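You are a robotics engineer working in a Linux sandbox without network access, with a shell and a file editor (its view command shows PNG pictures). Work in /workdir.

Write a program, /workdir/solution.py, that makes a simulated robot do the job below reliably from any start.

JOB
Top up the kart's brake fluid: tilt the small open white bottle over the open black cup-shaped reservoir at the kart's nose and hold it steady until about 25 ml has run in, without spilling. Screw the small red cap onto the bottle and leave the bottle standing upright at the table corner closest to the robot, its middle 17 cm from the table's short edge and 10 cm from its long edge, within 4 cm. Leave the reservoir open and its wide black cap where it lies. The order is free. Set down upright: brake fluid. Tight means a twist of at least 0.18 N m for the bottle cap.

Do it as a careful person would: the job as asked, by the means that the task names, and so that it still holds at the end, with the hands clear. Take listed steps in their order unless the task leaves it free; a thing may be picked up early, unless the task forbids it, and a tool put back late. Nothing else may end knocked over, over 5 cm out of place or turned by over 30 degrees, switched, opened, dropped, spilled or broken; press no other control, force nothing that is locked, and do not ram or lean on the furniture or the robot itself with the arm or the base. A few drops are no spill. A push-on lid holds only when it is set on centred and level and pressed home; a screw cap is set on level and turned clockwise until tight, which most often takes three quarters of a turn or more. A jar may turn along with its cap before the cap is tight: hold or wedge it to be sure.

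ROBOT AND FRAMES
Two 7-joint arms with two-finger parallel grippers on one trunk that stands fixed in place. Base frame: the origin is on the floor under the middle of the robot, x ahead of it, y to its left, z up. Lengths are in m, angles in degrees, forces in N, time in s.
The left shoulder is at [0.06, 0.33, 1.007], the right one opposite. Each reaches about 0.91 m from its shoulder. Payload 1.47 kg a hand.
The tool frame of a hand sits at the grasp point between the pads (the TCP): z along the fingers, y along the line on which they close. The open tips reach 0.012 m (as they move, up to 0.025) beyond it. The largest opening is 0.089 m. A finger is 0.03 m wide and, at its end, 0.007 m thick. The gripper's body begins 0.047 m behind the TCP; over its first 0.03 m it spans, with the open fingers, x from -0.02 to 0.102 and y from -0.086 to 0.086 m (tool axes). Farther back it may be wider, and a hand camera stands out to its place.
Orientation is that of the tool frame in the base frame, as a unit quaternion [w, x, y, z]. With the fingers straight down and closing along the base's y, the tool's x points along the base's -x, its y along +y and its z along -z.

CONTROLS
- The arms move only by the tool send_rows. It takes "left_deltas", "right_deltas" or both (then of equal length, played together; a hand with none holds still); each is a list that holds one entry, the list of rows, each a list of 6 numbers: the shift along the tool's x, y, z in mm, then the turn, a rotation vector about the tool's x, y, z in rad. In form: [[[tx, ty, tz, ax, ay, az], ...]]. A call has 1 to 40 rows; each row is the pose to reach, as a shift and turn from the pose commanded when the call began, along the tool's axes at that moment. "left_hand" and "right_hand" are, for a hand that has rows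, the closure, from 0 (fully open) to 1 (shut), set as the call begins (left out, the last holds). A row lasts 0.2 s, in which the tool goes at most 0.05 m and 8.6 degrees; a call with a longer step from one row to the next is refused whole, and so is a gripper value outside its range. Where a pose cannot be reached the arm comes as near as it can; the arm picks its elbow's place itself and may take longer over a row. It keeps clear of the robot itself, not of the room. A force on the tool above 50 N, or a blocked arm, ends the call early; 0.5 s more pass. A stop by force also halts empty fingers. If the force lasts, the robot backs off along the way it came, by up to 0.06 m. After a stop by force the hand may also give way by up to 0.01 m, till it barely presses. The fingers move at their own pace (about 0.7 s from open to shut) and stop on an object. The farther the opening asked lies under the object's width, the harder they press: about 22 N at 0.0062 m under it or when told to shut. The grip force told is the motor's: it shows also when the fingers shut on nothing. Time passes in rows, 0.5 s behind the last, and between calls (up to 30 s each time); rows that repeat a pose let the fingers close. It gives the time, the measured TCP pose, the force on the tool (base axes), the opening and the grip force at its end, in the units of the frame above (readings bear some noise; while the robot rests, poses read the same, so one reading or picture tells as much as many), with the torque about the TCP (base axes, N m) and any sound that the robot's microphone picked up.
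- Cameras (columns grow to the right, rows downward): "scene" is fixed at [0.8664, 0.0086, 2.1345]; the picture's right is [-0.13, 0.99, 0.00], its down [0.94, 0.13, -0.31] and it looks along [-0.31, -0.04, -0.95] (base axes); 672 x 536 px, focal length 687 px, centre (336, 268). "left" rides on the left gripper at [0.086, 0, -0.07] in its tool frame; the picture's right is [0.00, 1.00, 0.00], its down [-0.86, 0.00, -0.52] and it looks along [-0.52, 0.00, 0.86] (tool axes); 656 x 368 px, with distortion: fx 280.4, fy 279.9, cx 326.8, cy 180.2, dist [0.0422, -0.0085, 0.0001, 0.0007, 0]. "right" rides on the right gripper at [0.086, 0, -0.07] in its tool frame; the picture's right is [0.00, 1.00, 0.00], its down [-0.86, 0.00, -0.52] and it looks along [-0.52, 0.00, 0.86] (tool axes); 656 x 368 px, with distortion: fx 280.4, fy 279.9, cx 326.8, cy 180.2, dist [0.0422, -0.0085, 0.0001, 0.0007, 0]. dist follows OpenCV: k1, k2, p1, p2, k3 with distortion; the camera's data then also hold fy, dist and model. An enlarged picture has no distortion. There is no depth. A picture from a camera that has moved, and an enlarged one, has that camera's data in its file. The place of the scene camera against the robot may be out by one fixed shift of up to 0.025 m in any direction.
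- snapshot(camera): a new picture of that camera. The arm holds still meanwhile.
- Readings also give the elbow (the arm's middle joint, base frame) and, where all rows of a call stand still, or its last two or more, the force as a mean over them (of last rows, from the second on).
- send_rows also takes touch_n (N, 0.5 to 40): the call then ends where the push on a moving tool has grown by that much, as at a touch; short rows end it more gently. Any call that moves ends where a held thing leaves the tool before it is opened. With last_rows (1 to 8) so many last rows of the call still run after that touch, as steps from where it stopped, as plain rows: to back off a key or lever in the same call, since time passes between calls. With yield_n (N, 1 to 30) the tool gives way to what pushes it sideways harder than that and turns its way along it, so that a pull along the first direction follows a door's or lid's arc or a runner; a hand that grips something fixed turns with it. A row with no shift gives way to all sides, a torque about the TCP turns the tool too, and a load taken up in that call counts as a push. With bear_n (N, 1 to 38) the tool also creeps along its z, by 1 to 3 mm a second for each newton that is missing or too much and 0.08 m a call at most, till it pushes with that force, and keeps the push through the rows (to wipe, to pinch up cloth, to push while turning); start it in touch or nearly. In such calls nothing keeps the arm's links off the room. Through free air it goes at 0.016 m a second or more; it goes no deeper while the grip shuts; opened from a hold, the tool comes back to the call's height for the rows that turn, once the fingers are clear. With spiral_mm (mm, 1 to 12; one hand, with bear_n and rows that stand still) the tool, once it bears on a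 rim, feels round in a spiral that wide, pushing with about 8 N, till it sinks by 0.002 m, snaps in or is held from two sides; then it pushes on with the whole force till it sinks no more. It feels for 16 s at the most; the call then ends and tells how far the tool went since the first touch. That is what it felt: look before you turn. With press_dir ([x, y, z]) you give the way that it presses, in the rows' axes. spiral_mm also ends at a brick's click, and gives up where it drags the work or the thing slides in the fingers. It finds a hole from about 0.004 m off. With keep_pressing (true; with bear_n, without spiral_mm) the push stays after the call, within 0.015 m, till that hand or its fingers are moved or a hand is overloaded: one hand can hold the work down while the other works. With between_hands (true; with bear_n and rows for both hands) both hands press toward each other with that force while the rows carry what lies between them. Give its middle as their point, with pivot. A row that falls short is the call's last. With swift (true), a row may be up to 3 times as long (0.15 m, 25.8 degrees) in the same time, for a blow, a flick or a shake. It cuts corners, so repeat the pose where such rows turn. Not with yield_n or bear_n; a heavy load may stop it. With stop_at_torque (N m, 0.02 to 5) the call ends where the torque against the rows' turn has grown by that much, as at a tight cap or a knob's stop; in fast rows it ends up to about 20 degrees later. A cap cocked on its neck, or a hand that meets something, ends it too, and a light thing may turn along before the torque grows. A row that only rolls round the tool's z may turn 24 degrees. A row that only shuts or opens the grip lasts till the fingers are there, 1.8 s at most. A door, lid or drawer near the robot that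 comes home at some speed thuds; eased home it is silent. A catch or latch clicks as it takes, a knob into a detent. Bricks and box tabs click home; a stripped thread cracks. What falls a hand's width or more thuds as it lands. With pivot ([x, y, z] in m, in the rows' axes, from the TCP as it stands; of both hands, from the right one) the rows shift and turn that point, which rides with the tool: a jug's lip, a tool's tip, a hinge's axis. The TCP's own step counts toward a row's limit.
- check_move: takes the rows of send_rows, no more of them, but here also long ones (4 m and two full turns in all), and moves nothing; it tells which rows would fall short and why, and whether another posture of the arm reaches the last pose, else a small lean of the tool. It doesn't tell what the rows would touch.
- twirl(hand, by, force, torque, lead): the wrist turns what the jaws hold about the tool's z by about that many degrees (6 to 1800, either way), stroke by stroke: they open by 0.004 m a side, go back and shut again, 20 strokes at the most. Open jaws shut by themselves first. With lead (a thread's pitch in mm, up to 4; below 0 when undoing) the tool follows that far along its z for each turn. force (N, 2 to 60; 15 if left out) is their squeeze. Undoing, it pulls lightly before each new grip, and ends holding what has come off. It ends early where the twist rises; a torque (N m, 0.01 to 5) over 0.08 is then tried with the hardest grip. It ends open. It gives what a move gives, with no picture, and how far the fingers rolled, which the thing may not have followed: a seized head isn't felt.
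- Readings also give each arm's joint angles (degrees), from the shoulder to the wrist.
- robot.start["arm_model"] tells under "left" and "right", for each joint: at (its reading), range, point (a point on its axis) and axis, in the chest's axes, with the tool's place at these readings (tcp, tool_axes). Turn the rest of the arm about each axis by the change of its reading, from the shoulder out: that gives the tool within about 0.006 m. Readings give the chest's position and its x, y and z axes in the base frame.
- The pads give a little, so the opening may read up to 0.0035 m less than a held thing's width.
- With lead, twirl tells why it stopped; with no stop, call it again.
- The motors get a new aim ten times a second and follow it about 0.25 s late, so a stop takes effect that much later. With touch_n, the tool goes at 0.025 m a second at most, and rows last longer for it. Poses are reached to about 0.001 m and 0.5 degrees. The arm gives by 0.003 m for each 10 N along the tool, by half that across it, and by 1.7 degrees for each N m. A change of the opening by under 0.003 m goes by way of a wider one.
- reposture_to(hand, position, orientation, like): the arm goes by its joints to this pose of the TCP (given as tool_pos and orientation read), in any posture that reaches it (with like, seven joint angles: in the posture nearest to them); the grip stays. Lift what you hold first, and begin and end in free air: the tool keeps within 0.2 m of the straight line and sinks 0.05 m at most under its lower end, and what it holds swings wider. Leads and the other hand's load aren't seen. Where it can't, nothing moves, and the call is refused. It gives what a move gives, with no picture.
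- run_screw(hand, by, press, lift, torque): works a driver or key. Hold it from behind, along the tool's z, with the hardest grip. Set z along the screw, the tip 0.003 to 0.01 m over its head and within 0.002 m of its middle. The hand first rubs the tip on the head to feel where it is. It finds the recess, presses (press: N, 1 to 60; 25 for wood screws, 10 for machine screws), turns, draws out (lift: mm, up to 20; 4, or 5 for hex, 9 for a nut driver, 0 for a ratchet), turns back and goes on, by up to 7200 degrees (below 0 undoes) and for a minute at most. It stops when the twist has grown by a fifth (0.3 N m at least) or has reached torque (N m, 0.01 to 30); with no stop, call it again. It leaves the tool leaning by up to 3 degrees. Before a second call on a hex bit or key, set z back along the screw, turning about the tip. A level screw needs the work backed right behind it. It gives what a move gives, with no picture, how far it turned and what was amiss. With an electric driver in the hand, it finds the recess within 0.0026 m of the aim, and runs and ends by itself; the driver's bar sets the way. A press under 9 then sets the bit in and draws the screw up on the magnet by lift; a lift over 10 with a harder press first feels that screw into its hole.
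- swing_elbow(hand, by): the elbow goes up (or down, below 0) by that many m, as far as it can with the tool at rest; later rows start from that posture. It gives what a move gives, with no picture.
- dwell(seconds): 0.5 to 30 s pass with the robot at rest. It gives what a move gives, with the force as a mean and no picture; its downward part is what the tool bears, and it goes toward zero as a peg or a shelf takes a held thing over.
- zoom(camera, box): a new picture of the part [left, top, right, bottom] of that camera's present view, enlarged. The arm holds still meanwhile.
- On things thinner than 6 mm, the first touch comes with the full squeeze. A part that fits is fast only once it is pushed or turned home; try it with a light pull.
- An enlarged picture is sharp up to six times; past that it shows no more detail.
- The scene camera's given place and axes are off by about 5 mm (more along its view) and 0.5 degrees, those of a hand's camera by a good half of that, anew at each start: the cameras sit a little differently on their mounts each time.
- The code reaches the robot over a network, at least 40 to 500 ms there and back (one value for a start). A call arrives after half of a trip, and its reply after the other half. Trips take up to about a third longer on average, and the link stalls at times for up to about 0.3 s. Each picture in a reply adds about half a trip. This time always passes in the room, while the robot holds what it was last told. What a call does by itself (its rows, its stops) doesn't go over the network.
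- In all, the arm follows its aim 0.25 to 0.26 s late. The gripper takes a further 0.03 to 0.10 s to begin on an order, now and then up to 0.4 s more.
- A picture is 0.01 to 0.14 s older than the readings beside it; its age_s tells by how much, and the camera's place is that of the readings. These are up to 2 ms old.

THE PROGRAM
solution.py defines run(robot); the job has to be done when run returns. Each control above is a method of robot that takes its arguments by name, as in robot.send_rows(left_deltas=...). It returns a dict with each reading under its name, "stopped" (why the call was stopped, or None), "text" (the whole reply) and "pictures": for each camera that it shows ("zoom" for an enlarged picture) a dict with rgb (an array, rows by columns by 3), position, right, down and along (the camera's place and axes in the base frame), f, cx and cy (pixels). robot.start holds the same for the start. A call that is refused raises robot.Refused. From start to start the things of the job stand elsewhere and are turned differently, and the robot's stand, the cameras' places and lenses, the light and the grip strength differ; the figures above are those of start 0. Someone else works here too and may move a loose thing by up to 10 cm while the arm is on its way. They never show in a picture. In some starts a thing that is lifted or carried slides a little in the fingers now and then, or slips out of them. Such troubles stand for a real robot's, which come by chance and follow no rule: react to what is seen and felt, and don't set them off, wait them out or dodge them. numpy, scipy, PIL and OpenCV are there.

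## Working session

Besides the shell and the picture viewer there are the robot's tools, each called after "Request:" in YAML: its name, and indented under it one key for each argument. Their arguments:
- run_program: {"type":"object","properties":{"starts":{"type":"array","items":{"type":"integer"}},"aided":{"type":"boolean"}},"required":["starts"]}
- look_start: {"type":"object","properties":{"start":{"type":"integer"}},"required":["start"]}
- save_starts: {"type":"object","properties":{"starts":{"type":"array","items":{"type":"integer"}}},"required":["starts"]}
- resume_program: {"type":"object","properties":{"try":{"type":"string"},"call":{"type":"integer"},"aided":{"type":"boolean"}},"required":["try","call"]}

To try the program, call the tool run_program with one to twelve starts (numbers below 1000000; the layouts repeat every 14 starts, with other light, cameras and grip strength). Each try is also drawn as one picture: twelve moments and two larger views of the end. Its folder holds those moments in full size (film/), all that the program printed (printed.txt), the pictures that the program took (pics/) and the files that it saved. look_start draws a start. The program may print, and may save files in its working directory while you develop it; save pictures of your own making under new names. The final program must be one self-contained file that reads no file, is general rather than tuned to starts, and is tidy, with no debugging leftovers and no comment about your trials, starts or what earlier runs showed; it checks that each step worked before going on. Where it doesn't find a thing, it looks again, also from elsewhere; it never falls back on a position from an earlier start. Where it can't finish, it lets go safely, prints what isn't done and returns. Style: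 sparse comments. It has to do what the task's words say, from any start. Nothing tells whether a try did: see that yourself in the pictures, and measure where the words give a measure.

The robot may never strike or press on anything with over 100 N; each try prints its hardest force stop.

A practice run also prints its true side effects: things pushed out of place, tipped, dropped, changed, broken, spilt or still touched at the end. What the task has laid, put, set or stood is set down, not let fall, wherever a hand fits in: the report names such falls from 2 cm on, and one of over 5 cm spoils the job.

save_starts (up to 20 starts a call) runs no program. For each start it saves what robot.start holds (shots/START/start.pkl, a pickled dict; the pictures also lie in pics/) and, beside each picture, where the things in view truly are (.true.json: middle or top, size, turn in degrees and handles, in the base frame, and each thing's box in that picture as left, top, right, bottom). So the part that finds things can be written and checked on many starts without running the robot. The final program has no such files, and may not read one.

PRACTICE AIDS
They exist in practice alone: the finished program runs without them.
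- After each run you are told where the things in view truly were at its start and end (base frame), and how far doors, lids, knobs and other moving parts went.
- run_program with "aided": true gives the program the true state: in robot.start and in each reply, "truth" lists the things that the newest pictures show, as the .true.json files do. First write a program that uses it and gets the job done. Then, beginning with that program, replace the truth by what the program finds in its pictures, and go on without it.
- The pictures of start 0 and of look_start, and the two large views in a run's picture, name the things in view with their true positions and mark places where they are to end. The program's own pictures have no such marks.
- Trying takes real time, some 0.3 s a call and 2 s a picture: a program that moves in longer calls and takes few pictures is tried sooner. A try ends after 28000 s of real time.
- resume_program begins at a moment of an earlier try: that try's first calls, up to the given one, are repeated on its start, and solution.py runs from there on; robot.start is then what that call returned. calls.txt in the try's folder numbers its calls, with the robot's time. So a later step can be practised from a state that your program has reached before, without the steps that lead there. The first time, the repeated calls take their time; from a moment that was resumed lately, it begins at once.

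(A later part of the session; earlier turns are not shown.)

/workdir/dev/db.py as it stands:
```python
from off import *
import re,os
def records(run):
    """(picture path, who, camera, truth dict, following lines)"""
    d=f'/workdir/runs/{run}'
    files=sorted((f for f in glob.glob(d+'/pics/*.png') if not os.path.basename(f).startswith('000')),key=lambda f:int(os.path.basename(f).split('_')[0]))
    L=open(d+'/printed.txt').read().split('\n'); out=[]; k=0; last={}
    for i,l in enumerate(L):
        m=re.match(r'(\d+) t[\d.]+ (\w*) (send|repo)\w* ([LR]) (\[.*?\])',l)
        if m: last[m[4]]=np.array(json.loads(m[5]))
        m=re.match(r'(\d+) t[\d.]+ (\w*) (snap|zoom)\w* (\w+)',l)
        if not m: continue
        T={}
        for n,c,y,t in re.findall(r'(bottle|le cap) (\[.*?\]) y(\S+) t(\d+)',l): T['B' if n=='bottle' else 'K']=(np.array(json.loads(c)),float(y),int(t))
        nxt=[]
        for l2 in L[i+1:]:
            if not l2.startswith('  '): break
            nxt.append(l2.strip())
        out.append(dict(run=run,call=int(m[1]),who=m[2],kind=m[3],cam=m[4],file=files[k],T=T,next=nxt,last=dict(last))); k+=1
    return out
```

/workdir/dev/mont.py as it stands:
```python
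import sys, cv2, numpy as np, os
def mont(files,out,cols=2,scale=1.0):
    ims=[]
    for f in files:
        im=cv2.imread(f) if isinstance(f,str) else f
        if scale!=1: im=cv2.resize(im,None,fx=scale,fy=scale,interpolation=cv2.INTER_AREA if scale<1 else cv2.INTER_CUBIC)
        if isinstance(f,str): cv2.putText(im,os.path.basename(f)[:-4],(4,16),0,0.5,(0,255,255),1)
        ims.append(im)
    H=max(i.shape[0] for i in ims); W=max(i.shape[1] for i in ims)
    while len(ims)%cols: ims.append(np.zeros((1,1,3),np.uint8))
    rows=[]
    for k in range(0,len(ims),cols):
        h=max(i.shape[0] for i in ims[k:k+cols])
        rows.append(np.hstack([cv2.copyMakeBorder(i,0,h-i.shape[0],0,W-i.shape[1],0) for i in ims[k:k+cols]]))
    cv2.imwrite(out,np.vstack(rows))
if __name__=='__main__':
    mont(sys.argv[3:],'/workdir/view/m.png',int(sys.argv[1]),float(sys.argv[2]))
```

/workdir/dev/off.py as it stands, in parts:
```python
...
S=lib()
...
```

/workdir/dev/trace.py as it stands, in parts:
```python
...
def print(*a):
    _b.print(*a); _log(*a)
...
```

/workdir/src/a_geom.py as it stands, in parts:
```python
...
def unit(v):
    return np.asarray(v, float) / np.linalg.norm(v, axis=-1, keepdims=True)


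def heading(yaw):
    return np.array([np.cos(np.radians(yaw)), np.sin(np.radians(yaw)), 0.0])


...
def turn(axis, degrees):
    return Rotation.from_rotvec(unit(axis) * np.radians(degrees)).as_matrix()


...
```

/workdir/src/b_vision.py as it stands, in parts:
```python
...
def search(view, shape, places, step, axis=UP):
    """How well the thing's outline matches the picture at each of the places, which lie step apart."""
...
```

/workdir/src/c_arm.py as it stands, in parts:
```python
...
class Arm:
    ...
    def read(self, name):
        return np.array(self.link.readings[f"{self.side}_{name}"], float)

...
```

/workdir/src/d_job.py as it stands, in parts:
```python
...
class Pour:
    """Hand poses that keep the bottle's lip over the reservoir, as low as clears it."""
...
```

Request:
run_program:
  starts: [2000,2001,2002,2003,2004,2005,2006,2007,2008,2009,2010,2011]

```text
start 2000: the program ran to its end; ended at 190 s after 129 calls; force stops 0; side effects: none; picture: runs/023_start2000/film.png
truly, at the start (base frame, m): brake fluid bottle middle [0.479, -0.035, 0.98], turned -24.0 degrees; brake fluid reservoir middle [0.63, 0.155, 1.152], turned -45.0 degrees; build table front strip top [0.651, -0.368, 0.92], turned -45.0 degrees; near front hub middle [0.708, -0.222, 1.09], turned to -0.0 degrees (shut 0.0, open 360.0)
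truly, at the end (base frame, m): brake fluid bottle middle [0.472, -0.194, 0.98], turned -32.0 degrees; brake fluid reservoir middle [0.63, 0.155, 1.152], turned -45.0 degrees; build table front strip top [0.651, -0.368, 0.92], turned -45.0 degrees; bottle cap middle [0.472, -0.194, 1.034], turned -171.0 degrees; near front hub middle [0.708, -0.222, 1.09], turned to -0.0 degrees (shut 0.0, open 360.0); near tie rod middle [0.701, -0.05, 1.074], turned to -0.0 degrees (shut -20.0, open 20.0); near front spindle middle [0.726, -0.157, 1.076], turned to -0.0 degrees (shut -27.0, open 27.0); brake pedal middle [0.787, -0.002, 1.12], turned to -0.0 degrees (shut 0.0, open 14.0)
truly, parts that move: near front hub turns from 0 (shut) to 360 (open) degrees: -0 at the start, -0 to -0 on the way, -0 at the end; near front spindle turns from -27 (shut) to 27 (open) degrees: -0 at the start, -0 to -0 on the way, -0 at the end; near tie rod turns from -20 (shut) to 20 (open) degrees: -0 at the start, -0 to -0 on the way, -0 at the end; brake pedal turns from 0 (shut) to 14 (open) degrees: -0 at the start, -0 to -0 on the way, -0 at the end; throttle pedal turns from 0 (shut) to 14 (open) degrees: -0 at the start, -0 to -0 on the way, -0 at the end; far tie rod turns from -20 (shut) to 20 (open) degrees: -0 at the start, -0 to -0 on the way, -0 at the end
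Done: 25 ml have run in.

start 2001: the program ran to its end; ended at 305 s after 186 calls; force stops 0; side effects: none; picture: runs/023_start2001/film.png
truly, at the start (base frame, m): brake fluid bottle middle [0.588, -0.126, 0.98], turned -14.0 degrees; brake fluid reservoir middle [0.63, 0.155, 1.152], turned -45.0 degrees; build table front strip top [0.651, -0.368, 0.92], turned -45.0 degrees; near front hub middle [0.708, -0.222, 1.09], turned to -0.0 degrees (shut 0.0, open 360.0)
truly, at the end (base frame, m): brake fluid bottle middle [0.474, -0.197, 0.98], turned -29.0 degrees; brake fluid reservoir middle [0.63, 0.155, 1.152], turned -45.0 degrees; build table front strip top [0.651, -0.368, 0.92], turned -45.0 degrees; bottle cap middle [0.474, -0.197, 1.034], turned -167.0 degrees; near front hub middle [0.708, -0.222, 1.09], turned to -0.0 degrees (shut 0.0, open 360.0); near tie rod middle [0.701, -0.05, 1.074], turned to -0.0 degrees (shut -20.0, open 20.0); near front spindle middle [0.726, -0.157, 1.076], turned to -0.0 degrees (shut -27.0, open 27.0); brake pedal middle [0.787, -0.002, 1.12], turned to -0.0 degrees (shut 0.0, open 14.0)
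truly, parts that move: near front hub turns from 0 (shut) to 360 (open) degrees: -0 at the start, -0 to -0 on the way, -0 at the end; near front spindle turns from -27 (shut) to 27 (open) degrees: -0 at the start, -0 to -0 on the way, -0 at the end; near tie rod turns from -20 (shut) to 20 (open) degrees: -0 at the start, -0 to -0 on the way, -0 at the end; brake pedal turns from 0 (shut) to 14 (open) degrees: -0 at the start, -0 to -0 on the way, -0 at the end; throttle pedal turns from 0 (shut) to 14 (open) degrees: -0 at the start, -0 to -0 on the way, -0 at the end; far tie rod turns from -20 (shut) to 20 (open) degrees: -0 at the start, -0 to -0 on the way, -0 at the end
top_up: the level in the reservoir is lost from view
Done: 27 ml have run in.

start 2002: the program ran to its end; ended at 183 s after 130 calls; force stops 0; side effects: none; picture: runs/023_start2002/film.png
truly, at the start (base frame, m): brake fluid bottle middle [0.556, -0.091, 0.98], turned 40.0 degrees; brake fluid reservoir middle [0.63, 0.226, 1.152], turned -45.0 degrees; build table front strip top [0.651, -0.297, 0.92], turned -45.0 degrees; bottle cap middle [0.53, 0.092, 0.929], turned -45.0 degrees; near tie rod middle [0.701, 0.021, 1.074], turned to -0.0 degrees (shut -20.0, open 20.0); near front hub middle [0.708, -0.152, 1.09], turned to -0.0 degrees (shut 0.0, open 360.0)
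truly, at the end (base frame, m): brake fluid bottle middle [0.479, -0.118, 0.98], turned 31.0 degrees; brake fluid reservoir middle [0.63, 0.226, 1.152], turned -45.0 degrees; build table front strip top [0.651, -0.297, 0.92], turned -45.0 degrees; bottle cap middle [0.479, -0.118, 1.034], turned -171.0 degrees; near front hub middle [0.708, -0.152, 1.09], turned to -0.0 degrees (shut 0.0, open 360.0); near tie rod middle [0.701, 0.021, 1.074], turned to -0.0 degrees (shut -20.0, open 20.0); near front spindle middle [0.726, -0.086, 1.076], turned to -0.0 degrees (shut -27.0, open 27.0); brake pedal middle [0.787, 0.069, 1.12], turned to -0.0 degrees (shut 0.0, open 14.0)
truly, parts that move: near tie rod turns from -20 (shut) to 20 (open) degrees: -0 at the start, -0 to -0 on the way, -0 at the end; near front hub turns from 0 (shut) to 360 (open) degrees: -0 at the start, -0 to -0 on the way, -0 at the end; brake pedal turns from 0 (shut) to 14 (open) degrees: -0 at the start, -0 to -0 on the way, -0 at the end; near front spindle turns from -27 (shut) to 27 (open) degrees: -0 at the start, -0 to -0 on the way, -0 at the end; throttle pedal turns from 0 (shut) to 14 (open) degrees: -0 at the start, -0 to -0 on the way, -0 at the end; far tie rod turns from -20 (shut) to 20 (open) degrees: -0 at the start, -0 to -0 on the way, -0 at the end
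Done: 26 ml have run in.

start 2003: the program ran to its end; ended at 314 s after 168 calls; force stops 0; side effects: none; picture: runs/023_start2003/film.png
truly, at the start (base frame, m): brake fluid bottle middle [0.601, -0.116, 0.98], turned 147.0 degrees; brake fluid reservoir middle [0.63, 0.155, 1.152], turned -45.0 degrees; build table front strip top [0.651, -0.368, 0.92], turned -45.0 degrees; near front hub middle [0.708, -0.222, 1.09], turned to -0.0 degrees (shut 0.0, open 360.0)
truly, at the end (base frame, m): brake fluid bottle middle [0.476, -0.191, 0.98], turned 134.0 degrees; brake fluid reservoir middle [0.63, 0.155, 1.152], turned -45.0 degrees; build table front strip top [0.651, -0.368, 0.92], turned -45.0 degrees; bottle cap middle [0.476, -0.191, 1.034], turned -168.0 degrees; near front hub middle [0.708, -0.222, 1.09], turned to -0.0 degrees (shut 0.0, open 360.0); near tie rod middle [0.701, -0.05, 1.074], turned to -0.0 degrees (shut -20.0, open 20.0); near front spindle middle [0.726, -0.157, 1.076], turned to -0.0 degrees (shut -27.0, open 27.0); brake pedal middle [0.787, -0.002, 1.12], turned to -0.0 degrees (shut 0.0, open 14.0)
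truly, parts that move: near front hub turns from 0 (shut) to 360 (open) degrees: -0 at the start, -0 to -0 on the way, -0 at the end; near front spindle turns from -27 (shut) to 27 (open) degrees: -0 at the start, -0 to -0 on the way, -0 at the end; near tie rod turns from -20 (shut) to 20 (open) degrees: -0 at the start, -0 to -0 on the way, -0 at the end; brake pedal turns from 0 (shut) to 14 (open) degrees: -0 at the start, -0 to -0 on the way, -0 at the end; throttle pedal turns from 0 (shut) to 14 (open) degrees: -0 at the start, -0 to -0 on the way, -0 at the end; far tie rod turns from -20 (shut) to 20 (open) degrees: -0 at the start, -0 to -0 on the way, -0 at the end
close_bottle: the cap cannot be made out over the bottle
Done: 25 ml have run in.

start 2004: the program ran to its end; ended at 184 s after 129 calls; force stops 0; side effects: none; picture: runs/023_start2004/film.png
truly, at the start (base frame, m): brake fluid bottle middle [0.543, -0.141, 0.98], turned -16.0 degrees; brake fluid reservoir middle [0.595, 0.12, 1.152], turned -45.0 degrees; build table front strip top [0.615, -0.403, 0.92], turned -45.0 degrees; near front hub middle [0.673, -0.258, 1.09], turned to -0.0 degrees (shut 0.0, open 360.0); near front spindle middle [0.691, -0.192, 1.076], turned to -0.0 degrees (shut -27.0, open 27.0); near tie rod middle [0.665, -0.086, 1.074], turned to -0.0 degrees (shut -20.0, open 20.0)
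truly, at the end (base frame, m): brake fluid bottle middle [0.439, -0.234, 0.98], turned -31.0 degrees; brake fluid reservoir middle [0.595, 0.12, 1.152], turned -45.0 degrees; build table front strip top [0.615, -0.403, 0.92], turned -45.0 degrees; bottle cap middle [0.439, -0.234, 1.034], turned -173.0 degrees; near front hub middle [0.673, -0.258, 1.09], turned to -0.0 degrees (shut 0.0, open 360.0); near front spindle middle [0.691, -0.192, 1.076], turned to -0.0 degrees (shut -27.0, open 27.0); near tie rod middle [0.665, -0.086, 1.074], turned to -0.0 degrees (shut -20.0, open 20.0); brake pedal middle [0.751, -0.037, 1.12], turned to -0.0 degrees (shut 0.0, open 14.0)
truly, parts that move: near front hub turns from 0 (shut) to 360 (open) degrees: -0 at the start, -0 to -0 on the way, -0 at the end; near front spindle turns from -27 (shut) to 27 (open) degrees: -0 at the start, -0 to -0 on the way, -0 at the end; near tie rod turns from -20 (shut) to 20 (open) degrees: -0 at the start, -0 to -0 on the way, -0 at the end; brake pedal turns from 0 (shut) to 14 (open) degrees: -0 at the start, -0 to -0 on the way, -0 at the end; throttle pedal turns from 0 (shut) to 14 (open) degrees: -0 at the start, -0 to -0 on the way, -0 at the end; far tie rod turns from -20 (shut) to 20 (open) degrees: -0 at the start, -0 to -0 on the way, -0 at the end
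Done: 27 ml have run in.

start 2005: the program ran to its end; ended at 201 s after 140 calls; force stops 0; side effects: none; picture: runs/023_start2005/film.png
truly, at the start (base frame, m): brake fluid bottle middle [0.56, -0.12, 0.98], turned -113.0 degrees; brake fluid reservoir middle [0.595, 0.12, 1.152], turned -45.0 degrees; build table front strip top [0.615, -0.403, 0.92], turned -45.0 degrees; near front hub middle [0.673, -0.258, 1.09], turned to -0.0 degrees (shut 0.0, open 360.0); near front spindle middle [0.691, -0.192, 1.076], turned to -0.0 degrees (shut -27.0, open 27.0); near tie rod middle [0.665, -0.086, 1.074], turned to -0.0 degrees (shut -20.0, open 20.0)
truly, at the end (base frame, m): brake fluid bottle middle [0.436, -0.229, 0.98], turned -129.0 degrees; brake fluid reservoir middle [0.595, 0.12, 1.152], turned -45.0 degrees; build table front strip top [0.615, -0.403, 0.92], turned -45.0 degrees; bottle cap middle [0.436, -0.229, 1.034], turned -176.0 degrees; near front hub middle [0.673, -0.258, 1.09], turned to -0.0 degrees (shut 0.0, open 360.0); near front spindle middle [0.691, -0.192, 1.076], turned to -0.0 degrees (shut -27.0, open 27.0); near tie rod middle [0.665, -0.086, 1.074], turned to -0.0 degrees (shut -20.0, open 20.0); brake pedal middle [0.751, -0.037, 1.12], turned to -0.0 degrees (shut 0.0, open 14.0)
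truly, parts that move: near front hub turns from 0 (shut) to 360 (open) degrees: -0 at the start, -0 to -0 on the way, -0 at the end; near front spindle turns from -27 (shut) to 27 (open) degrees: -0 at the start, -0 to -0 on the way, -0 at the end; near tie rod turns from -20 (shut) to 20 (open) degrees: -0 at the start, -0 to -0 on the way, -0 at the end; brake pedal turns from 0 (shut) to 14 (open) degrees: -0 at the start, -0 to -0 on the way, -0 at the end; throttle pedal turns from 0 (shut) to 14 (open) degrees: -0 at the start, -0 to -0 on the way, -0 at the end; far tie rod turns from -20 (shut) to 20 (open) degrees: -0 at the start, -0 to -0 on the way, -0 at the end
Done: 26 ml have run in.

start 2006: the program ran to its end; ended at 216 s after 131 calls; force stops 0; side effects: none; picture: runs/023_start2006/film.png
truly, at the start (base frame, m): brake fluid bottle middle [0.571, -0.197, 0.98], turned -75.0 degrees; brake fluid reservoir middle [0.595, 0.12, 1.152], turned -45.0 degrees; build table front strip top [0.615, -0.403, 0.92], turned -45.0 degrees; near front hub middle [0.673, -0.258, 1.09], turned to -0.0 degrees (shut 0.0, open 360.0); near front spindle middle [0.691, -0.192, 1.076], turned to -0.0 degrees (shut -27.0, open 27.0); near tie rod middle [0.665, -0.086, 1.074], turned to -0.0 degrees (shut -20.0, open 20.0)
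truly, at the end (base frame, m): brake fluid bottle middle [0.432, -0.236, 0.98], turned -86.0 degrees; brake fluid reservoir middle [0.595, 0.12, 1.152], turned -45.0 degrees; build table front strip top [0.615, -0.403, 0.92], turned -45.0 degrees; bottle cap middle [0.432, -0.236, 1.034], turned -171.0 degrees; near front hub middle [0.673, -0.258, 1.09], turned to -0.0 degrees (shut 0.0, open 360.0); near front spindle middle [0.691, -0.192, 1.076], turned to -0.0 degrees (shut -27.0, open 27.0); near tie rod middle [0.665, -0.086, 1.074], turned to -0.0 degrees (shut -20.0, open 20.0); brake pedal middle [0.751, -0.037, 1.12], turned to -0.0 degrees (shut 0.0, open 14.0)
truly, parts that move: near front hub turns from 0 (shut) to 360 (open) degrees: -0 at the start, -0 to -0 on the way, -0 at the end; near front spindle turns from -27 (shut) to 27 (open) degrees: -0 at the start, -0 to -0 on the way, -0 at the end; near tie rod turns from -20 (shut) to 20 (open) degrees: -0 at the start, -0 to -0 on the way, -0 at the end; brake pedal turns from 0 (shut) to 14 (open) degrees: -0 at the start, -0 to -0 on the way, -0 at the end; throttle pedal turns from 0 (shut) to 14 (open) degrees: -0 at the start, -0 to -0 on the way, -0 at the end; far tie rod turns from -20 (shut) to 20 (open) degrees: -0 at the start, -0 to -0 on the way, -0 at the end
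Done: 26 ml have run in.

start 2007: the program ran to its end; ended at 213 s after 135 calls; force stops 0; side effects: none; picture: runs/023_start2007/film.png
truly, at the start (base frame, m): brake fluid bottle middle [0.429, -0.1, 0.98], turned -26.0 degrees; brake fluid reservoir middle [0.63, 0.155, 1.152], turned -45.0 degrees; build table front strip top [0.651, -0.368, 0.92], turned -45.0 degrees; near front hub middle [0.708, -0.222, 1.09], turned to -0.0 degrees (shut 0.0, open 360.0)
truly, at the end (base frame, m): brake fluid bottle middle [0.472, -0.205, 0.98], turned -30.0 degrees; brake fluid reservoir middle [0.63, 0.155, 1.152], turned -45.0 degrees; build table front strip top [0.651, -0.368, 0.92], turned -45.0 degrees; bottle cap middle [0.472, -0.205, 1.034], turned -165.0 degrees; near front hub middle [0.708, -0.222, 1.09], turned to -0.0 degrees (shut 0.0, open 360.0); near tie rod middle [0.701, -0.05, 1.074], turned to -0.0 degrees (shut -20.0, open 20.0); near front spindle middle [0.726, -0.157, 1.076], turned to -0.0 degrees (shut -27.0, open 27.0); brake pedal middle [0.787, -0.002, 1.12], turned to -0.0 degrees (shut 0.0, open 14.0)
truly, parts that move: near front hub turns from 0 (shut) to 360 (open) degrees: -0 at the start, -0 to -0 on the way, -0 at the end; near front spindle turns from -27 (shut) to 27 (open) degrees: -0 at the start, -0 to -0 on the way, -0 at the end; near tie rod turns from -20 (shut) to 20 (open) degrees: -0 at the start, -0 to -0 on the way, -0 at the end; brake pedal turns from 0 (shut) to 14 (open) degrees: -0 at the start, -0 to -0 on the way, -0 at the end; throttle pedal turns from 0 (shut) to 14 (open) degrees: -0 at the start, -0 to -0 on the way, -0 at the end; far tie rod turns from -20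 (shut) to 20 (open) degrees: -0 at the start, -0 to -0 on the way, -0 at the end
Done: 24 ml have run in.

start 2008: the program ran to its end; ended at 255 s after 178 calls; force stops 0; side effects: none; picture: runs/023_start2008/film.png
truly, at the start (base frame, m): brake fluid bottle middle [0.545, -0.117, 0.98], turned 78.0 degrees; brake fluid reservoir middle [0.665, 0.12, 1.152], turned -45.0 degrees; build table front strip top [0.686, -0.403, 0.92], turned -45.0 degrees; near front hub middle [0.744, -0.258, 1.09], turned to -0.0 degrees (shut 0.0, open 360.0)
truly, at the end (base frame, m): brake fluid bottle middle [0.503, -0.234, 0.98], turned 74.0 degrees; brake fluid reservoir middle [0.665, 0.12, 1.152], turned -45.0 degrees; build table front strip top [0.686, -0.403, 0.92], turned -45.0 degrees; bottle cap middle [0.503, -0.234, 1.034], turned -164.0 degrees; near front hub middle [0.744, -0.258, 1.09], turned to -0.0 degrees (shut 0.0, open 360.0); near tie rod middle [0.736, -0.086, 1.074], turned to -0.0 degrees (shut -20.0, open 20.0); near front spindle middle [0.761, -0.192, 1.076], turned to -0.0 degrees (shut -27.0, open 27.0); brake pedal middle [0.822, -0.037, 1.12], turned to -0.0 degrees (shut 0.0, open 14.0)
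truly, parts that move: near front hub turns from 0 (shut) to 360 (open) degrees: -0 at the start, -0 to -0 on the way, -0 at the end; near front spindle turns from -27 (shut) to 27 (open) degrees: -0 at the start, -0 to -0 on the way, -0 at the end; near tie rod turns from -20 (shut) to 20 (open) degrees: -0 at the start, -0 to -0 on the way, -0 at the end; brake pedal turns from 0 (shut) to 14 (open) degrees: -0 at the start, -0 to -0 on the way, -0 at the end; throttle pedal turns from 0 (shut) to 14 (open) degrees: -0 at the start, -0 to -0 on the way, -0 at the end; far tie rod turns from -20 (shut) to 20 (open) degrees: -0 at the start, -0 to -0 on the way, -0 at the end
close_bottle: the cap cannot be made out over the bottle
Done: 25 ml have run in.

start 2009: the program ran to its end; ended at 195 s after 134 calls; force stops 0; side effects: none; picture: runs/023_start2009/film.png
truly, at the start (base frame, m): brake fluid bottle middle [0.614, -0.112, 0.98], turned 114.0 degrees; brake fluid reservoir middle [0.665, 0.12, 1.152], turned -45.0 degrees; build table front strip top [0.686, -0.403, 0.92], turned -45.0 degrees; near front hub middle [0.744, -0.258, 1.09], turned to -0.0 degrees (shut 0.0, open 360.0)
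truly, at the end (base frame, m): brake fluid bottle middle [0.504, -0.236, 0.98], turned 100.0 degrees; brake fluid reservoir middle [0.665, 0.12, 1.152], turned -45.0 degrees; build table front strip top [0.686, -0.403, 0.92], turned -45.0 degrees; bottle cap middle [0.504, -0.236, 1.034], turned -165.0 degrees; near front hub middle [0.744, -0.258, 1.09], turned to -0.0 degrees (shut 0.0, open 360.0); near tie rod middle [0.736, -0.086, 1.074], turned to -0.0 degrees (shut -20.0, open 20.0); near front spindle middle [0.761, -0.192, 1.076], turned to -0.0 degrees (shut -27.0, open 27.0); brake pedal middle [0.822, -0.037, 1.12], turned to -0.0 degrees (shut 0.0, open 14.0)
truly, parts that move: near front hub turns from 0 (shut) to 360 (open) degrees: -0 at the start, -0 to -0 on the way, -0 at the end; near front spindle turns from -27 (shut) to 27 (open) degrees: -0 at the start, -0 to -0 on the way, -0 at the end; near tie rod turns from -20 (shut) to 20 (open) degrees: -0 at the start, -0 to -0 on the way, -0 at the end; brake pedal turns from 0 (shut) to 14 (open) degrees: -0 at the start, -0 to -0 on the way, -0 at the end; throttle pedal turns from 0 (shut) to 14 (open) degrees: -0 at the start, -0 to -0 on the way, -0 at the end; far tie rod turns from -20 (shut) to 20 (open) degrees: -0 at the start, -0 to -0 on the way, -0 at the end
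Done: 26 ml have run in.

start 2010: the program ran to its end; ended at 189 s after 133 calls; force stops 0; side effects: none; picture: runs/023_start2010/film.png
truly, at the start (base frame, m): brake fluid bottle middle [0.583, -0.124, 0.98], turned 32.0 degrees; brake fluid reservoir middle [0.63, 0.155, 1.152], turned -45.0 degrees; build table front strip top [0.651, -0.368, 0.92], turned -45.0 degrees; near front hub middle [0.708, -0.222, 1.09], turned to -0.0 degrees (shut 0.0, open 360.0)
truly, at the end (base frame, m): brake fluid bottle middle [0.478, -0.196, 0.98], turned 22.0 degrees; brake fluid reservoir middle [0.63, 0.155, 1.152], turned -45.0 degrees; build table front strip top [0.651, -0.368, 0.92], turned -45.0 degrees; bottle cap middle [0.478, -0.196, 1.034], turned -165.0 degrees; near front hub middle [0.708, -0.222, 1.09], turned to -0.0 degrees (shut 0.0, open 360.0); near tie rod middle [0.701, -0.05, 1.074], turned to -0.0 degrees (shut -20.0, open 20.0); near front spindle middle [0.726, -0.157, 1.076], turned to -0.0 degrees (shut -27.0, open 27.0); brake pedal middle [0.787, -0.002, 1.12], turned to -0.0 degrees (shut 0.0, open 14.0)
truly, parts that move: near front hub turns from 0 (shut) to 360 (open) degrees: -0 at the start, -0 to -0 on the way, -0 at the end; near front spindle turns from -27 (shut) to 27 (open) degrees: -0 at the start, -0 to -0 on the way, -0 at the end; near tie rod turns from -20 (shut) to 20 (open) degrees: -0 at the start, -0 to -0 on the way, -0 at the end; brake pedal turns from 0 (shut) to 14 (open) degrees: -0 at the start, -0 to -0 on the way, -0 at the end; throttle pedal turns from 0 (shut) to 14 (open) degrees: -0 at the start, -0 to -0 on the way, -0 at the end; far tie rod turns from -20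 (shut) to 20 (open) degrees: -0 at the start, -0 to -0 on the way, -0 at the end
Done: 25 ml have run in.

start 2011: the program ran to its end; ended at 210 s after 130 calls; force stops 0; side effects: none; picture: runs/023_start2011/film.png
truly, at the start (base frame, m): brake fluid bottle middle [0.716, -0.116, 0.98], turned -168.0 degrees; brake fluid reservoir middle [0.701, 0.155, 1.152], turned -45.0 degrees; build table front strip top [0.721, -0.368, 0.92], turned -45.0 degrees
truly, at the end (base frame, m): brake fluid bottle middle [0.551, -0.188, 0.98], turned -178.0 degrees; brake fluid reservoir middle [0.701, 0.155, 1.152], turned -45.0 degrees; build table front strip top [0.721, -0.368, 0.92], turned -45.0 degrees; bottle cap middle [0.551, -0.188, 1.034], turned -159.0 degrees; near tie rod middle [0.771, -0.05, 1.074], turned to -0.0 degrees (shut -20.0, open 20.0); near front hub middle [0.779, -0.222, 1.09], turned to -0.0 degrees (shut 0.0, open 360.0); near front spindle middle [0.797, -0.157, 1.076], turned to -0.0 degrees (shut -27.0, open 27.0); brake pedal middle [0.857, -0.002, 1.12], turned to -0.0 degrees (shut 0.0, open 14.0)
truly, parts that move: near front hub turns from 0 (shut) to 360 (open) degrees: -0 at the start, -0 to -0 on the way, -0 at the end; near tie rod turns from -20 (shut) to 20 (open) degrees: -0 at the start, -0 to -0 on the way, -0 at the end; near front spindle turns from -27 (shut) to 27 (open) degrees: -0 at the start, -0 to -0 on the way, -0 at the end; brake pedal turns from 0 (shut) to 14 (open) degrees: -0 at the start, -0 to -0 on the way, -0 at the end; throttle pedal turns from 0 (shut) to 14 (open) degrees: -0 at the start, -0 to -0 on the way, -0 at the end; far tie rod turns from -20 (shut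) to 20 (open) degrees: -0 at the start, -0 to -0 on the way, -0 at the end
Done: 25 ml have run in.
```

```bash
cd /workdir && python3 dev/summ.py 023 | cut -c1-150; for s in 2003 2008; do grep -B9 'cannot be made out' runs/023_start$s/trace.txt | sed -e 's/q\[[^]]*\]//; s/ \+/ /g' | cut -c1-170; done; grep -E 'POURED|watch_reservoir ->|lost|held' runs/023_start2001/trace.txt | sed -e 's/ \+/ /g' | cut -c1-140 | head -60
```

```text
023_start2000 heldx -56..-51 z 4..6 pitch -5..-4 q 0.62 0.78 0.86 looks B7 K3 spiral 0 tw 0.34/0.34 F5 Done: 25 ml have run in.
023_start2001 heldx -67..-52 z 4..10 pitch -11..-5 q 0.67 0.74 0.81 looks B10 K3 spiral 0 tw 0.32/0.32 F7 top_up: the level in the reservoir is lost f
023_start2002 heldx -57..-52 z 4..7 pitch -5..-5 q 0.66 0.76 0.82 looks B7 K3 spiral 1 tw 0.34/0.34 F3 Done: 26 ml have run in.
023_start2003 heldx -58..-51 z 6..9 pitch -5..-4 q 0.64 0.69 0.85 looks B10 K6 spiral 1 tw 0.33/0.33 F5 close_bottle: the cap cannot be made out over 
023_start2004 heldx -55..-52 z 6..7 pitch -5..-5 q 0.65 0.73 0.79 looks B7 K3 spiral 0 tw 0.32/0.32 F6 Done: 27 ml have run in.
023_start2005 heldx -56..-49 z 8..10 pitch -6..-5 q 0.67 0.74 0.83 looks B7 K3 spiral 0 tw 0.33/0.33 F3 Done: 26 ml have run in.
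023_start2006 heldx -61..-52 z 5..10 pitch -9..-5 q 0.67 0.75 0.78 looks B7 K3 spiral 0 tw 0.31/0.31 F4 Done: 26 ml have run in.
023_start2007 heldx -71..-52 z 6..9 pitch -9..-4 q 0.67 0.75 0.51 looks B7 K3 spiral 0 tw 0.33/0.33 F8 Done: 24 ml have run in.
023_start2008 heldx -56..-51 z 3..7 pitch -6..-5 q 0.66 0.77 0.8 looks B10 K6 spiral 0 tw 0.31/0.31 F5 close_bottle: the cap cannot be made out over t
023_start2009 heldx -56..-51 z 6..8 pitch -6..-5 q 0.67 0.76 0.79 looks B7 K3 spiral 0 tw 0.34/0.34 F7 Done: 26 ml have run in.
023_start2010 heldx -62..-50 z 6..12 pitch -9..-5 q 0.61 0.74 0.79 looks B7 K3 spiral 0 tw 0.34/0.34 F6 Done: 25 ml have run in.
023_start2011 heldx -59..-52 z 2..7 pitch -8..-4 q 0.65 0.79 0.79 looks B7 K3 spiral 0 tw 0.31/0.31 F4 Done: 25 ml have run in.
92 t171.8 see_bottle snap left
 find_bottle -> foot [ 0.4701 -0.1874 0.9196] axis [0.0003 0.0005] q0.91 (0.4s)
93 t174.8 grasp_bottle send L [0.4662, -0.185, 0.9717] F[1.0, 0.0, 0.2] T[0.01, -0.02, 0.01] op0.0591/27.5
94 t174.8 check_bottle snap left
 check_bottle -> [ 0.4703 -0.1873 1.04 ] held [-0.0511 0.0009 0.0086] [ 0.9967 -0.009 -0.0811] q0.89 (0.1s)
95 t174.8 check_bottle snap left
 check_bottle -> [ 0.4705 -0.1869 1.04 ] held [-0.0511 0.0005 0.0086] [ 0.9967 -0.0091 -0.0808] q0.88 (0.1s)
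96 t178.6 seat_cap send R [0.4709, -0.1882, 1.0803] F[0.1, -0.1, 0.2] T[0.02, -0.02, 0.02] op0.0346/27.8
97 t178.6 seat_cap snap left
close_bottle: the cap cannot be made out over the bottle
101 t143.8 see_bottle snap left
 find_bottle -> foot [ 0.5011 -0.2321 0.9198] axis [0.0001 0.0003] q0.90 (0.4s)
102 t145.9 grasp_bottle send L [0.5, -0.2322, 0.9727] F[-0.6, 0.3, -0.9] T[-0.05, -0.01, 0.0] op0.058/27.7
103 t145.9 check_bottle snap left
 check_bottle -> [ 0.501 -0.2332 1.04 ] held [-0.0524 0.0008 0.006 ] [ 0.9963 -0.0031 -0.0855] q0.86 (0.1s)
104 t145.9 check_bottle snap left
 check_bottle -> [ 0.5013 -0.2326 1.04 ] held [-0.0524 0.0002 0.006 ] [ 0.9963 -0.0029 -0.0856] q0.86 (0.1s)
105 t148.1 seat_cap send R [0.5023, -0.2325, 1.0796] F[-0.1, 0.1, -0.6] T[-0.03, 0.01, -0.01] op0.0343/27.8
106 t148.1 seat_cap snap left
close_bottle: the cap cannot be made out over the bottle
 check_bottle -> [ 0.5854 -0.126 1.04 ] held [-0.0581 0.0009 0.0073] [ 0.9965 -0.0023 -0.0841] q0.88 (0.1s)
 check_bottle -> [ 0.5161 -0.1667 1.064 ] held [-0.058 0.0001 0.0074] [ 0.9966 -0.001 -0.0829] q0.85 (0.1s)
 watch_reservoir -> [273, 141, 393, 217] rim [0.6333 0.1566 1.1781] err [-0.0127 -0.0074 0. ] goal [ 0.4712 -0.1948 0.92 ] depth 0.0266 edge
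 check_bottle -> [0.5845 0.2452 1.3352] held [-0.0653 0.0002 0.0099] [ 0.989 -0.0033 -0.1478] q0.82 (0.3s)
 gauge -> 58.1 POURED 0.2 tilt 3.7 edge 0.68 (0.0s)
 check_bottle -> [0.6235 0.1633 1.263 ] held [-0.0656 0.0002 0.0074] [ 0.9799 -0.0027 -0.1995] q0.80 (0.3s)
 gauge -> 63.5 POURED 0.2 tilt 73.1 edge 0.70 (0.0s)
 check_bottle -> [0.6326 0.166 1.2771] held [-0.0655 0.0001 0.0067] [ 0.9798 -0.0036 -0.1997] q0.76 (1.0s)
 gauge -> 66.3 POURED 0.2 tilt 74.4 edge 0.68 (0.0s)
 check_bottle -> [0.631 0.1652 1.2768] held [-0.0657 0.001 0.0074] [ 0.9802 -0.0045 -0.1978] q0.79 (0.9s)
 gauge -> 69.4 POURED 0.2 tilt 75.7 edge 0.64 (0.0s)
 check_bottle -> [0.6321 0.1653 1.2734] held [-0.0655 0.0013 0.0073] [ 0.9803 -0.0063 -0.1974] q0.77 (0.9s)
 gauge -> 72.3 POURED -0.2 tilt 76.8 edge 0.34 (0.0s)
 check_bottle -> [0.6324 0.1641 1.2671] held [-0.0653 0.001 0.0076] [ 0.9799 -0.0054 -0.1994] q0.78 (1.0s)
top_up: the level in the reservoir is lost from view
 check_bottle -> [0.4295 0.0413 1.2521] held [-0.0666 0.0004 0.0069] [ 0.9811 -0.0058 -0.1935] q0.90 (0.1s)
 check_bottle -> [ 0.4711 -0.1963 1.1004] held [-0.0666 0.0004 0.007 ] [ 0.9816 -0.0046 -0.1909] q0.89 (0.1s)
 check_bottle -> [ 0.4705 -0.1944 1.0401] held [-0.0563 0. 0.005 ] [ 0.9959 0.0007 -0.091 ] q0.89 (0.1s)
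 check_bottle -> [ 0.4701 -0.1951 1.0641] held [-0.0563 -0.0002 0.005 ] [ 0.9957 0.0001 -0.0928] q0.87 (0.1s)
 watch_reservoir -> [269, 146, 389, 222] rim [0.6331 0.1564 1.178 ] err [-0.0124 -0.0072 0. ] goal [ 0.4709 -0.1951 0.92 ] depth 0.0266 edge
 check_bottle -> [0.5978 0.2503 1.3422] held [-0.0563 0.0002 0.0056] [ 0.9954 0.0002 -0.0958] q0.83 (0.1s)
 gauge -> 145.2 POURED 0.9 tilt 0.3 edge 0.66 (0.0s)
 check_bottle -> [0.6318 0.1637 1.2339] held [-0.0549 -0.0002 0.0053] [ 0.9952 0.0071 -0.0974] q0.71 (1.0s)
 gauge -> 150.6 POURED 0.9 tilt 74.3 edge 0.67 (0.0s)
 check_bottle -> [0.632 0.1643 1.2264] held [-0.0552 0.0003 0.0054] [ 0.9954 0.0018 -0.0963] q0.70 (0.8s)
 gauge -> 153.9 POURED 1.4 tilt 76.0 edge 0.70 (0.0s)
 check_bottle -> [0.6322 0.1644 1.2276] held [-0.0551 0.0004 0.0053] [ 0.9956 0.0027 -0.094 ] q0.70 (1.2s)
 gauge -> 156.8 POURED 1.1 tilt 76.5 edge 0.69 (0.0s)
 check_bottle -> [0.6314 0.1632 1.2263] held [-0.055 0.0001 0.0052] [ 0.9954 0.0035 -0.0954] q0.68 (0.9s)
 gauge -> 160.1 POURED 1.1 tilt 77.9 edge 0.72 (0.0s)
 check_bottle -> [0.631 0.164 1.2261] held [-0.055 0.0007 0.0052] [ 0.9954 -0.0018 -0.0954] q0.69 (1.0s)
 gauge -> 163.3 POURED 4.4 tilt 79.3 edge 0.68 (0.0s)
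 check_bottle -> [0.6321 0.162 1.2252] held [-0.0552 0.0006 0.0052] [ 0.9955 -0.0001 -0.0948] q0.69 (1.0s)
 gauge -> 166.4 POURED 10.8 tilt 80.3 edge 0.69 (0.0s)
 check_bottle -> [0.631 0.1621 1.2244] held [-0.0549 0.0005 0.0055] [ 0.9955 0.0008 -0.0951] q0.67 (1.2s)
 gauge -> 169.2 POURED 15.3 tilt 80.7 edge 0.68 (0.0s)
 check_bottle -> [0.6312 0.1637 1.2233] held [-0.0553 0.0007 0.0053] [ 0.9956 0.001 -0.094 ] q0.67 (1.1s)
 gauge -> 172.4 POURED 18.6 tilt 81.2 edge 0.66 (0.1s)
 check_bottle -> [0.6332 0.1628 1.2233] held [-0.055 0.0002 0.0051] [ 0.9954 0.0024 -0.0957] q0.67 (1.0s)
 gauge -> 175.4 POURED 20.4 tilt 81.3 edge 0.71 (0.0s)
 check_bottle -> [0.6315 0.1625 1.223 ] held [-0.0545 0.0006 0.005 ] [ 0.9954 0.0017 -0.0954] q0.69 (1.1s)
 gauge -> 178.3 POURED 22.7 tilt 81.7 edge 0.71 (0.0s)
 gauge -> 189.1 POURED 27.0 tilt 0.1 edge 0.66 (0.0s)
 check_bottle -> [0.4308 0.0417 1.2535] held [-0.0647 0.0005 0.0075] [ 0.9866 -0.0063 -0.1631] q0.89 (0.3s)
 check_bottle -> [ 0.4702 -0.196 1.0988] held [-0.0652 -0.0001 0.0075] [ 0.9871 -0.0026 -0.1603] q0.86 (0.1s)
 check_bottle -> [ 0.4714 -0.1959 1.0402] held [-0.0523 -0.0001 0.0046] [ 0.9962 0.002 -0.0871] q0.91 (0.1s)
 check_bottle -> [ 0.4714 -0.196 1.0402] held [-0.0523 -0. 0.0047] [ 0.9962 0.0021 -0.0871] q0.91 (0.1s)
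 check_bottle -> [ 0.4717 -0.1964 1.0401] held [-0.0519 -0.0001 0.0043] [ 0.9961 0.0014 -0.088 ] q0.83 (0.1s)
```

```bash
cd /workdir && sed -i "s#L=open(d+'/printed.txt')#L=open(d+('/trace.txt' if os.path.exists(d+'/trace.txt') else '/printed.txt'))#" dev/db.py && cat dev/off.py && cd dev && python3 - <<'E'
from db import *
from PIL import Image
fs=[]
for run,call in (('023_start2003',97),('023_start2008',106)):
    fs+=[r['file'] for r in records(run) if r['call']==call]
R=records('023_start2001'); z=[r for r in R if r['kind']=='zoom']
print([(r['call'],r['who']) for r in z])
fs+=[z[i]['file'] for i in (2,5,6,11)]
m=Image.new('RGB',(656*2,368*3))
for i,f in enumerate(fs): m.paste(Image.open(f).resize((656,368)),(656*(i%2),368*(i//2)))
m.save('/workdir/view/m.png')
E
```

```text
import sys,glob,json,pickle,numpy as np,cv2,time,types
sys.path.insert(0,'/workdir/dev')
from mont import mont
def lib():
    m=types.ModuleType('S'); src=''.join(open(f).read() for f in sorted(glob.glob('/workdir/src/[a-z]_*.py')))
    open('/tmp/S.py','w').write(src)
    exec(compile(src,'/tmp/S.py','exec'),m.__dict__); return m
S=lib()
np.set_printoptions(precision=4,suppress=True,linewidth=170)
def pic(path):
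    c=json.load(open(path[:-4]+'.json')); c['rgb']=cv2.imread(path)[:,:,::-1].copy(); return c
def view(path): return S.View(pic(path))
def truth(n):
    T={}
    for c in ('left','right','scene'):
        for t in json.load(open(f'/workdir/shots/{n}/pics/000_{c}.true.json'))['things']: T[t['name']]=t
    R=np.array(T['brake fluid reservoir']['centre']); B=np.array(T['brake fluid bottle']['centre']) if 'brake fluid bottle' in T else truth(n%14)['B']
    K=np.array(T['bottle cap']['centre']) if 'bottle cap' in T else R+[-0.1,-0.134,0]
    return dict(B=np.r_[B[:2],0.92],K=np.r_[K[:2],0.92],R=np.r_[R[:2],1.182],C=np.r_[R[:2]-[0.349,0.2945],0.92])
def draw(v,sets,scale=3,gamma=1,box=None,col=(0,255,0)):
    im=(255*(v.rgb/255.)**gamma).astype(np.uint8)[:,:,::-1]
    im=cv2.resize(im,None,fx=scale,fy=scale,interpolation=cv2.INTER_CUBIC)
    for P in sets:
        for u,w in (v.project(P)+0.5)*scale:
            if abs(u)<1e4 and abs(w)<1e4: cv2.circle(im,(int(u),int(w)),1,col,-1)
    if box is not None:
        b=[int(max(0,x*scale)) for x in box]; im=im[b[1]:b[3],b[0]:b[2]]
    return np.ascontiguousarray(im)
[(26, 'watch_reservoir'), (29, 'gauge'), (32, 'gauge'), (35, 'gauge'), (38, 'gauge'), (41, 'gauge'), (44, 'gauge'), (79, 'watch_reservoir'), (82, 'gauge'), (85, 'gauge'), (88, 'gauge'), (91, 'gauge'), (94, 'gauge'), (97, 'gauge'), (100, 'gauge'), (103, 'gauge'), (106, 'gauge'), (109, 'gauge'), (112, 'gauge'), (117, 'gauge')]
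```

View /workdir/view/m.png

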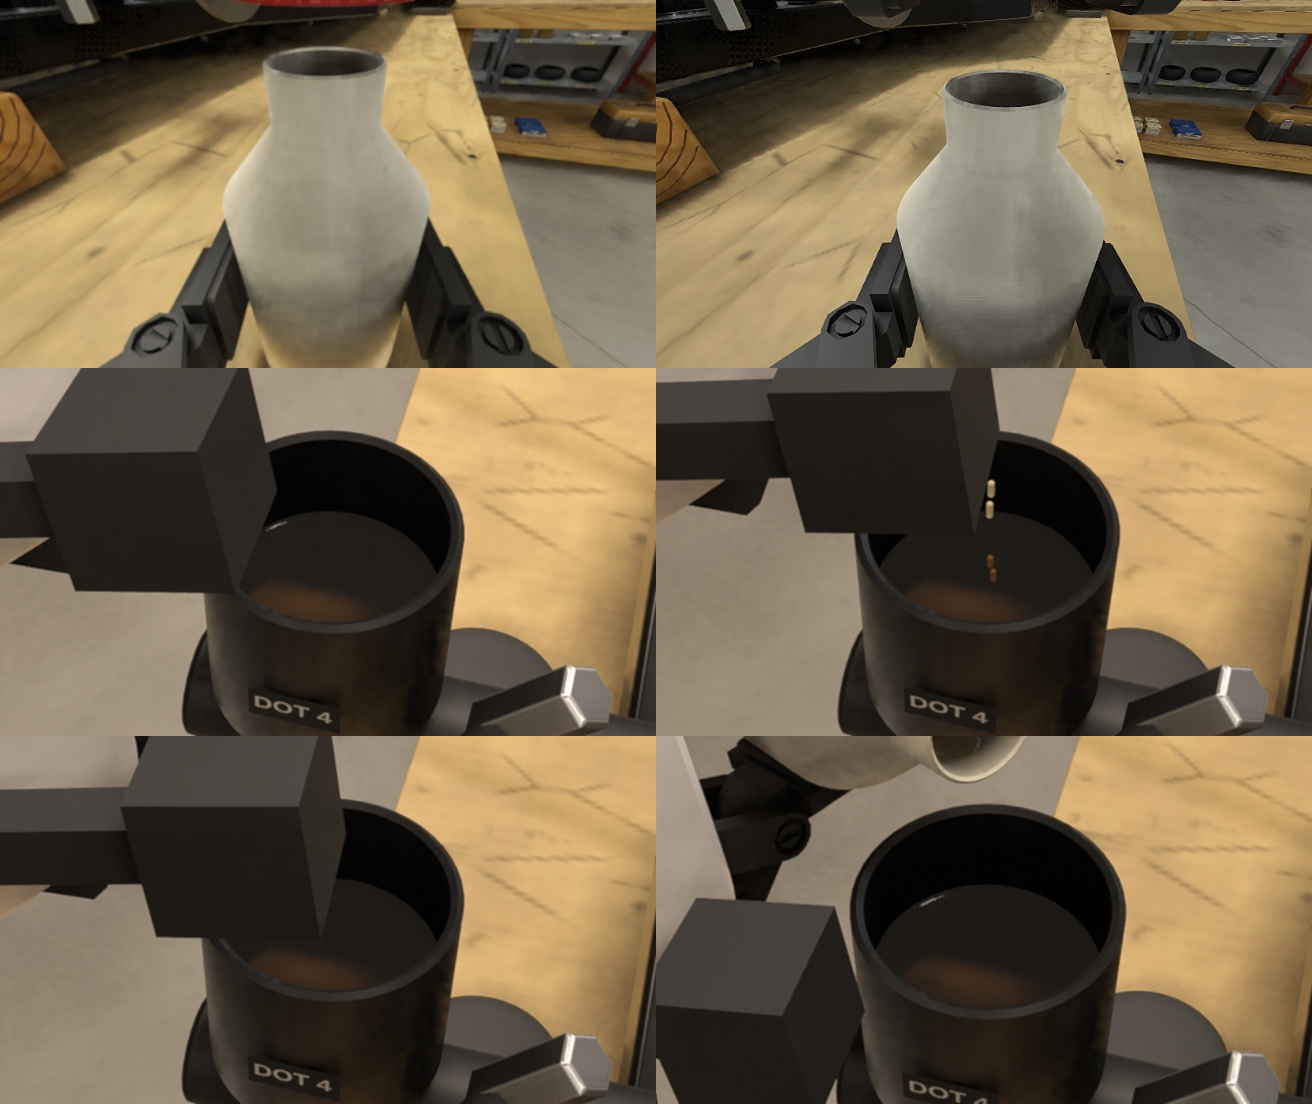

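```bash
cd /workdir/dev && cat > t12.py <<'E'
from off import *
import re
rim=np.array([0.63,0.155,1.182])
def h(foot,axis,back,tilt):
    P=S.Pour(rim,10,np.array(foot),S.unit(axis))
    R = S.turn(S.heading(P.yaw), tilt) @ P.upright
    lip = P.rim - 0.006 * S.heading(P.yaw - 90) - back*S.heading(P.yaw)
    solid = lip - P.rim + P.solid @ R.T
    outside = np.maximum(np.hypot(solid[:, 0], solid[:, 1]) - 0.036, 0)
    return 0.01 - (solid[:, 2] + 6 * outside).min()
rows=[]
for f in sorted(glob.glob('/workdir/runs/02[013]*/trace.txt')+glob.glob('/workdir/runs/019*/trace.txt')):
    L=open(f).read().split('\n')
    for i,l in enumerate(L):
        if 'spill_tilt' in l:
            m=re.search(r'held \[(.*?)\] \[(.*?)\]',L[i+2])
            foot,axis=(np.array(x.split(),float) for x in m.groups())
            rows.append((h(foot,axis,0,80),f.split('/')[-2],foot,np.degrees(axis[2]),[int(1e3*h(foot,axis,b,t)) for b in (0,0.005,0.01) for t in (75,82)]))
for r in sorted(rows,key=lambda r:-r[0])[:16]: print(r[1],r[2],f'{r[3]:.0f}',r[4])
E
python3 t12.py
```

```text
020_start1011 [-0.0814 -0.0009  0.0013] -5 [82, 80, 72, 64, 67, 63]
020_start1003 [-0.0858 -0.0005  0.0145] -9 [68, 65, 66, 62, 65, 61]
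021_start1015 [-0.07    0.0001  0.0105] -6 [67, 57, 66, 48, 52, 48]
023_start2001 [-0.0653  0.0002  0.0099] -8 [67, 50, 67, 35, 53, 27]
020_start1000 [-0.0603 -0.0006  0.008 ] -9 [68, 33, 60, 27, 43, 27]
021_start1011 [-0.0612 -0.0001  0.0102] -9 [68, 33, 57, 27, 38, 27]
023_start2007 [-0.0617 -0.0004  0.0079] -7 [68, 29, 53, 27, 40, 27]
019_start21 [-0.0606  0.0002  0.007 ] -8 [67, 27, 52, 27, 34, 27]
021_start1020 [-0.0597 -0.0001  0.0085] -9 [66, 27, 50, 27, 34, 27]
021_start1008 [-0.0601  0.0007  0.0068] -8 [65, 27, 50, 27, 34, 27]
019_start18 [-0.0544 -0.      0.0054] -5 [34, 27, 34, 27, 34, 27]
020_start1004 [-0.0559  0.      0.0055] -5 [34, 27, 34, 27, 34, 27]
020_start1009 [-0.0571 -0.0004  0.0069] -5 [36, 27, 34, 27, 34, 27]
020_start1005 [-0.0577  0.0006  0.004 ] -5 [43, 27, 34, 27, 34, 27]
023_start2000 [-0.0555 -0.0003  0.0061] -5 [34, 27, 34, 27, 34, 27]
019_start15 [-0.0543 -0.0005  0.0057] -5 [34, 27, 34, 27, 34, 27]
```

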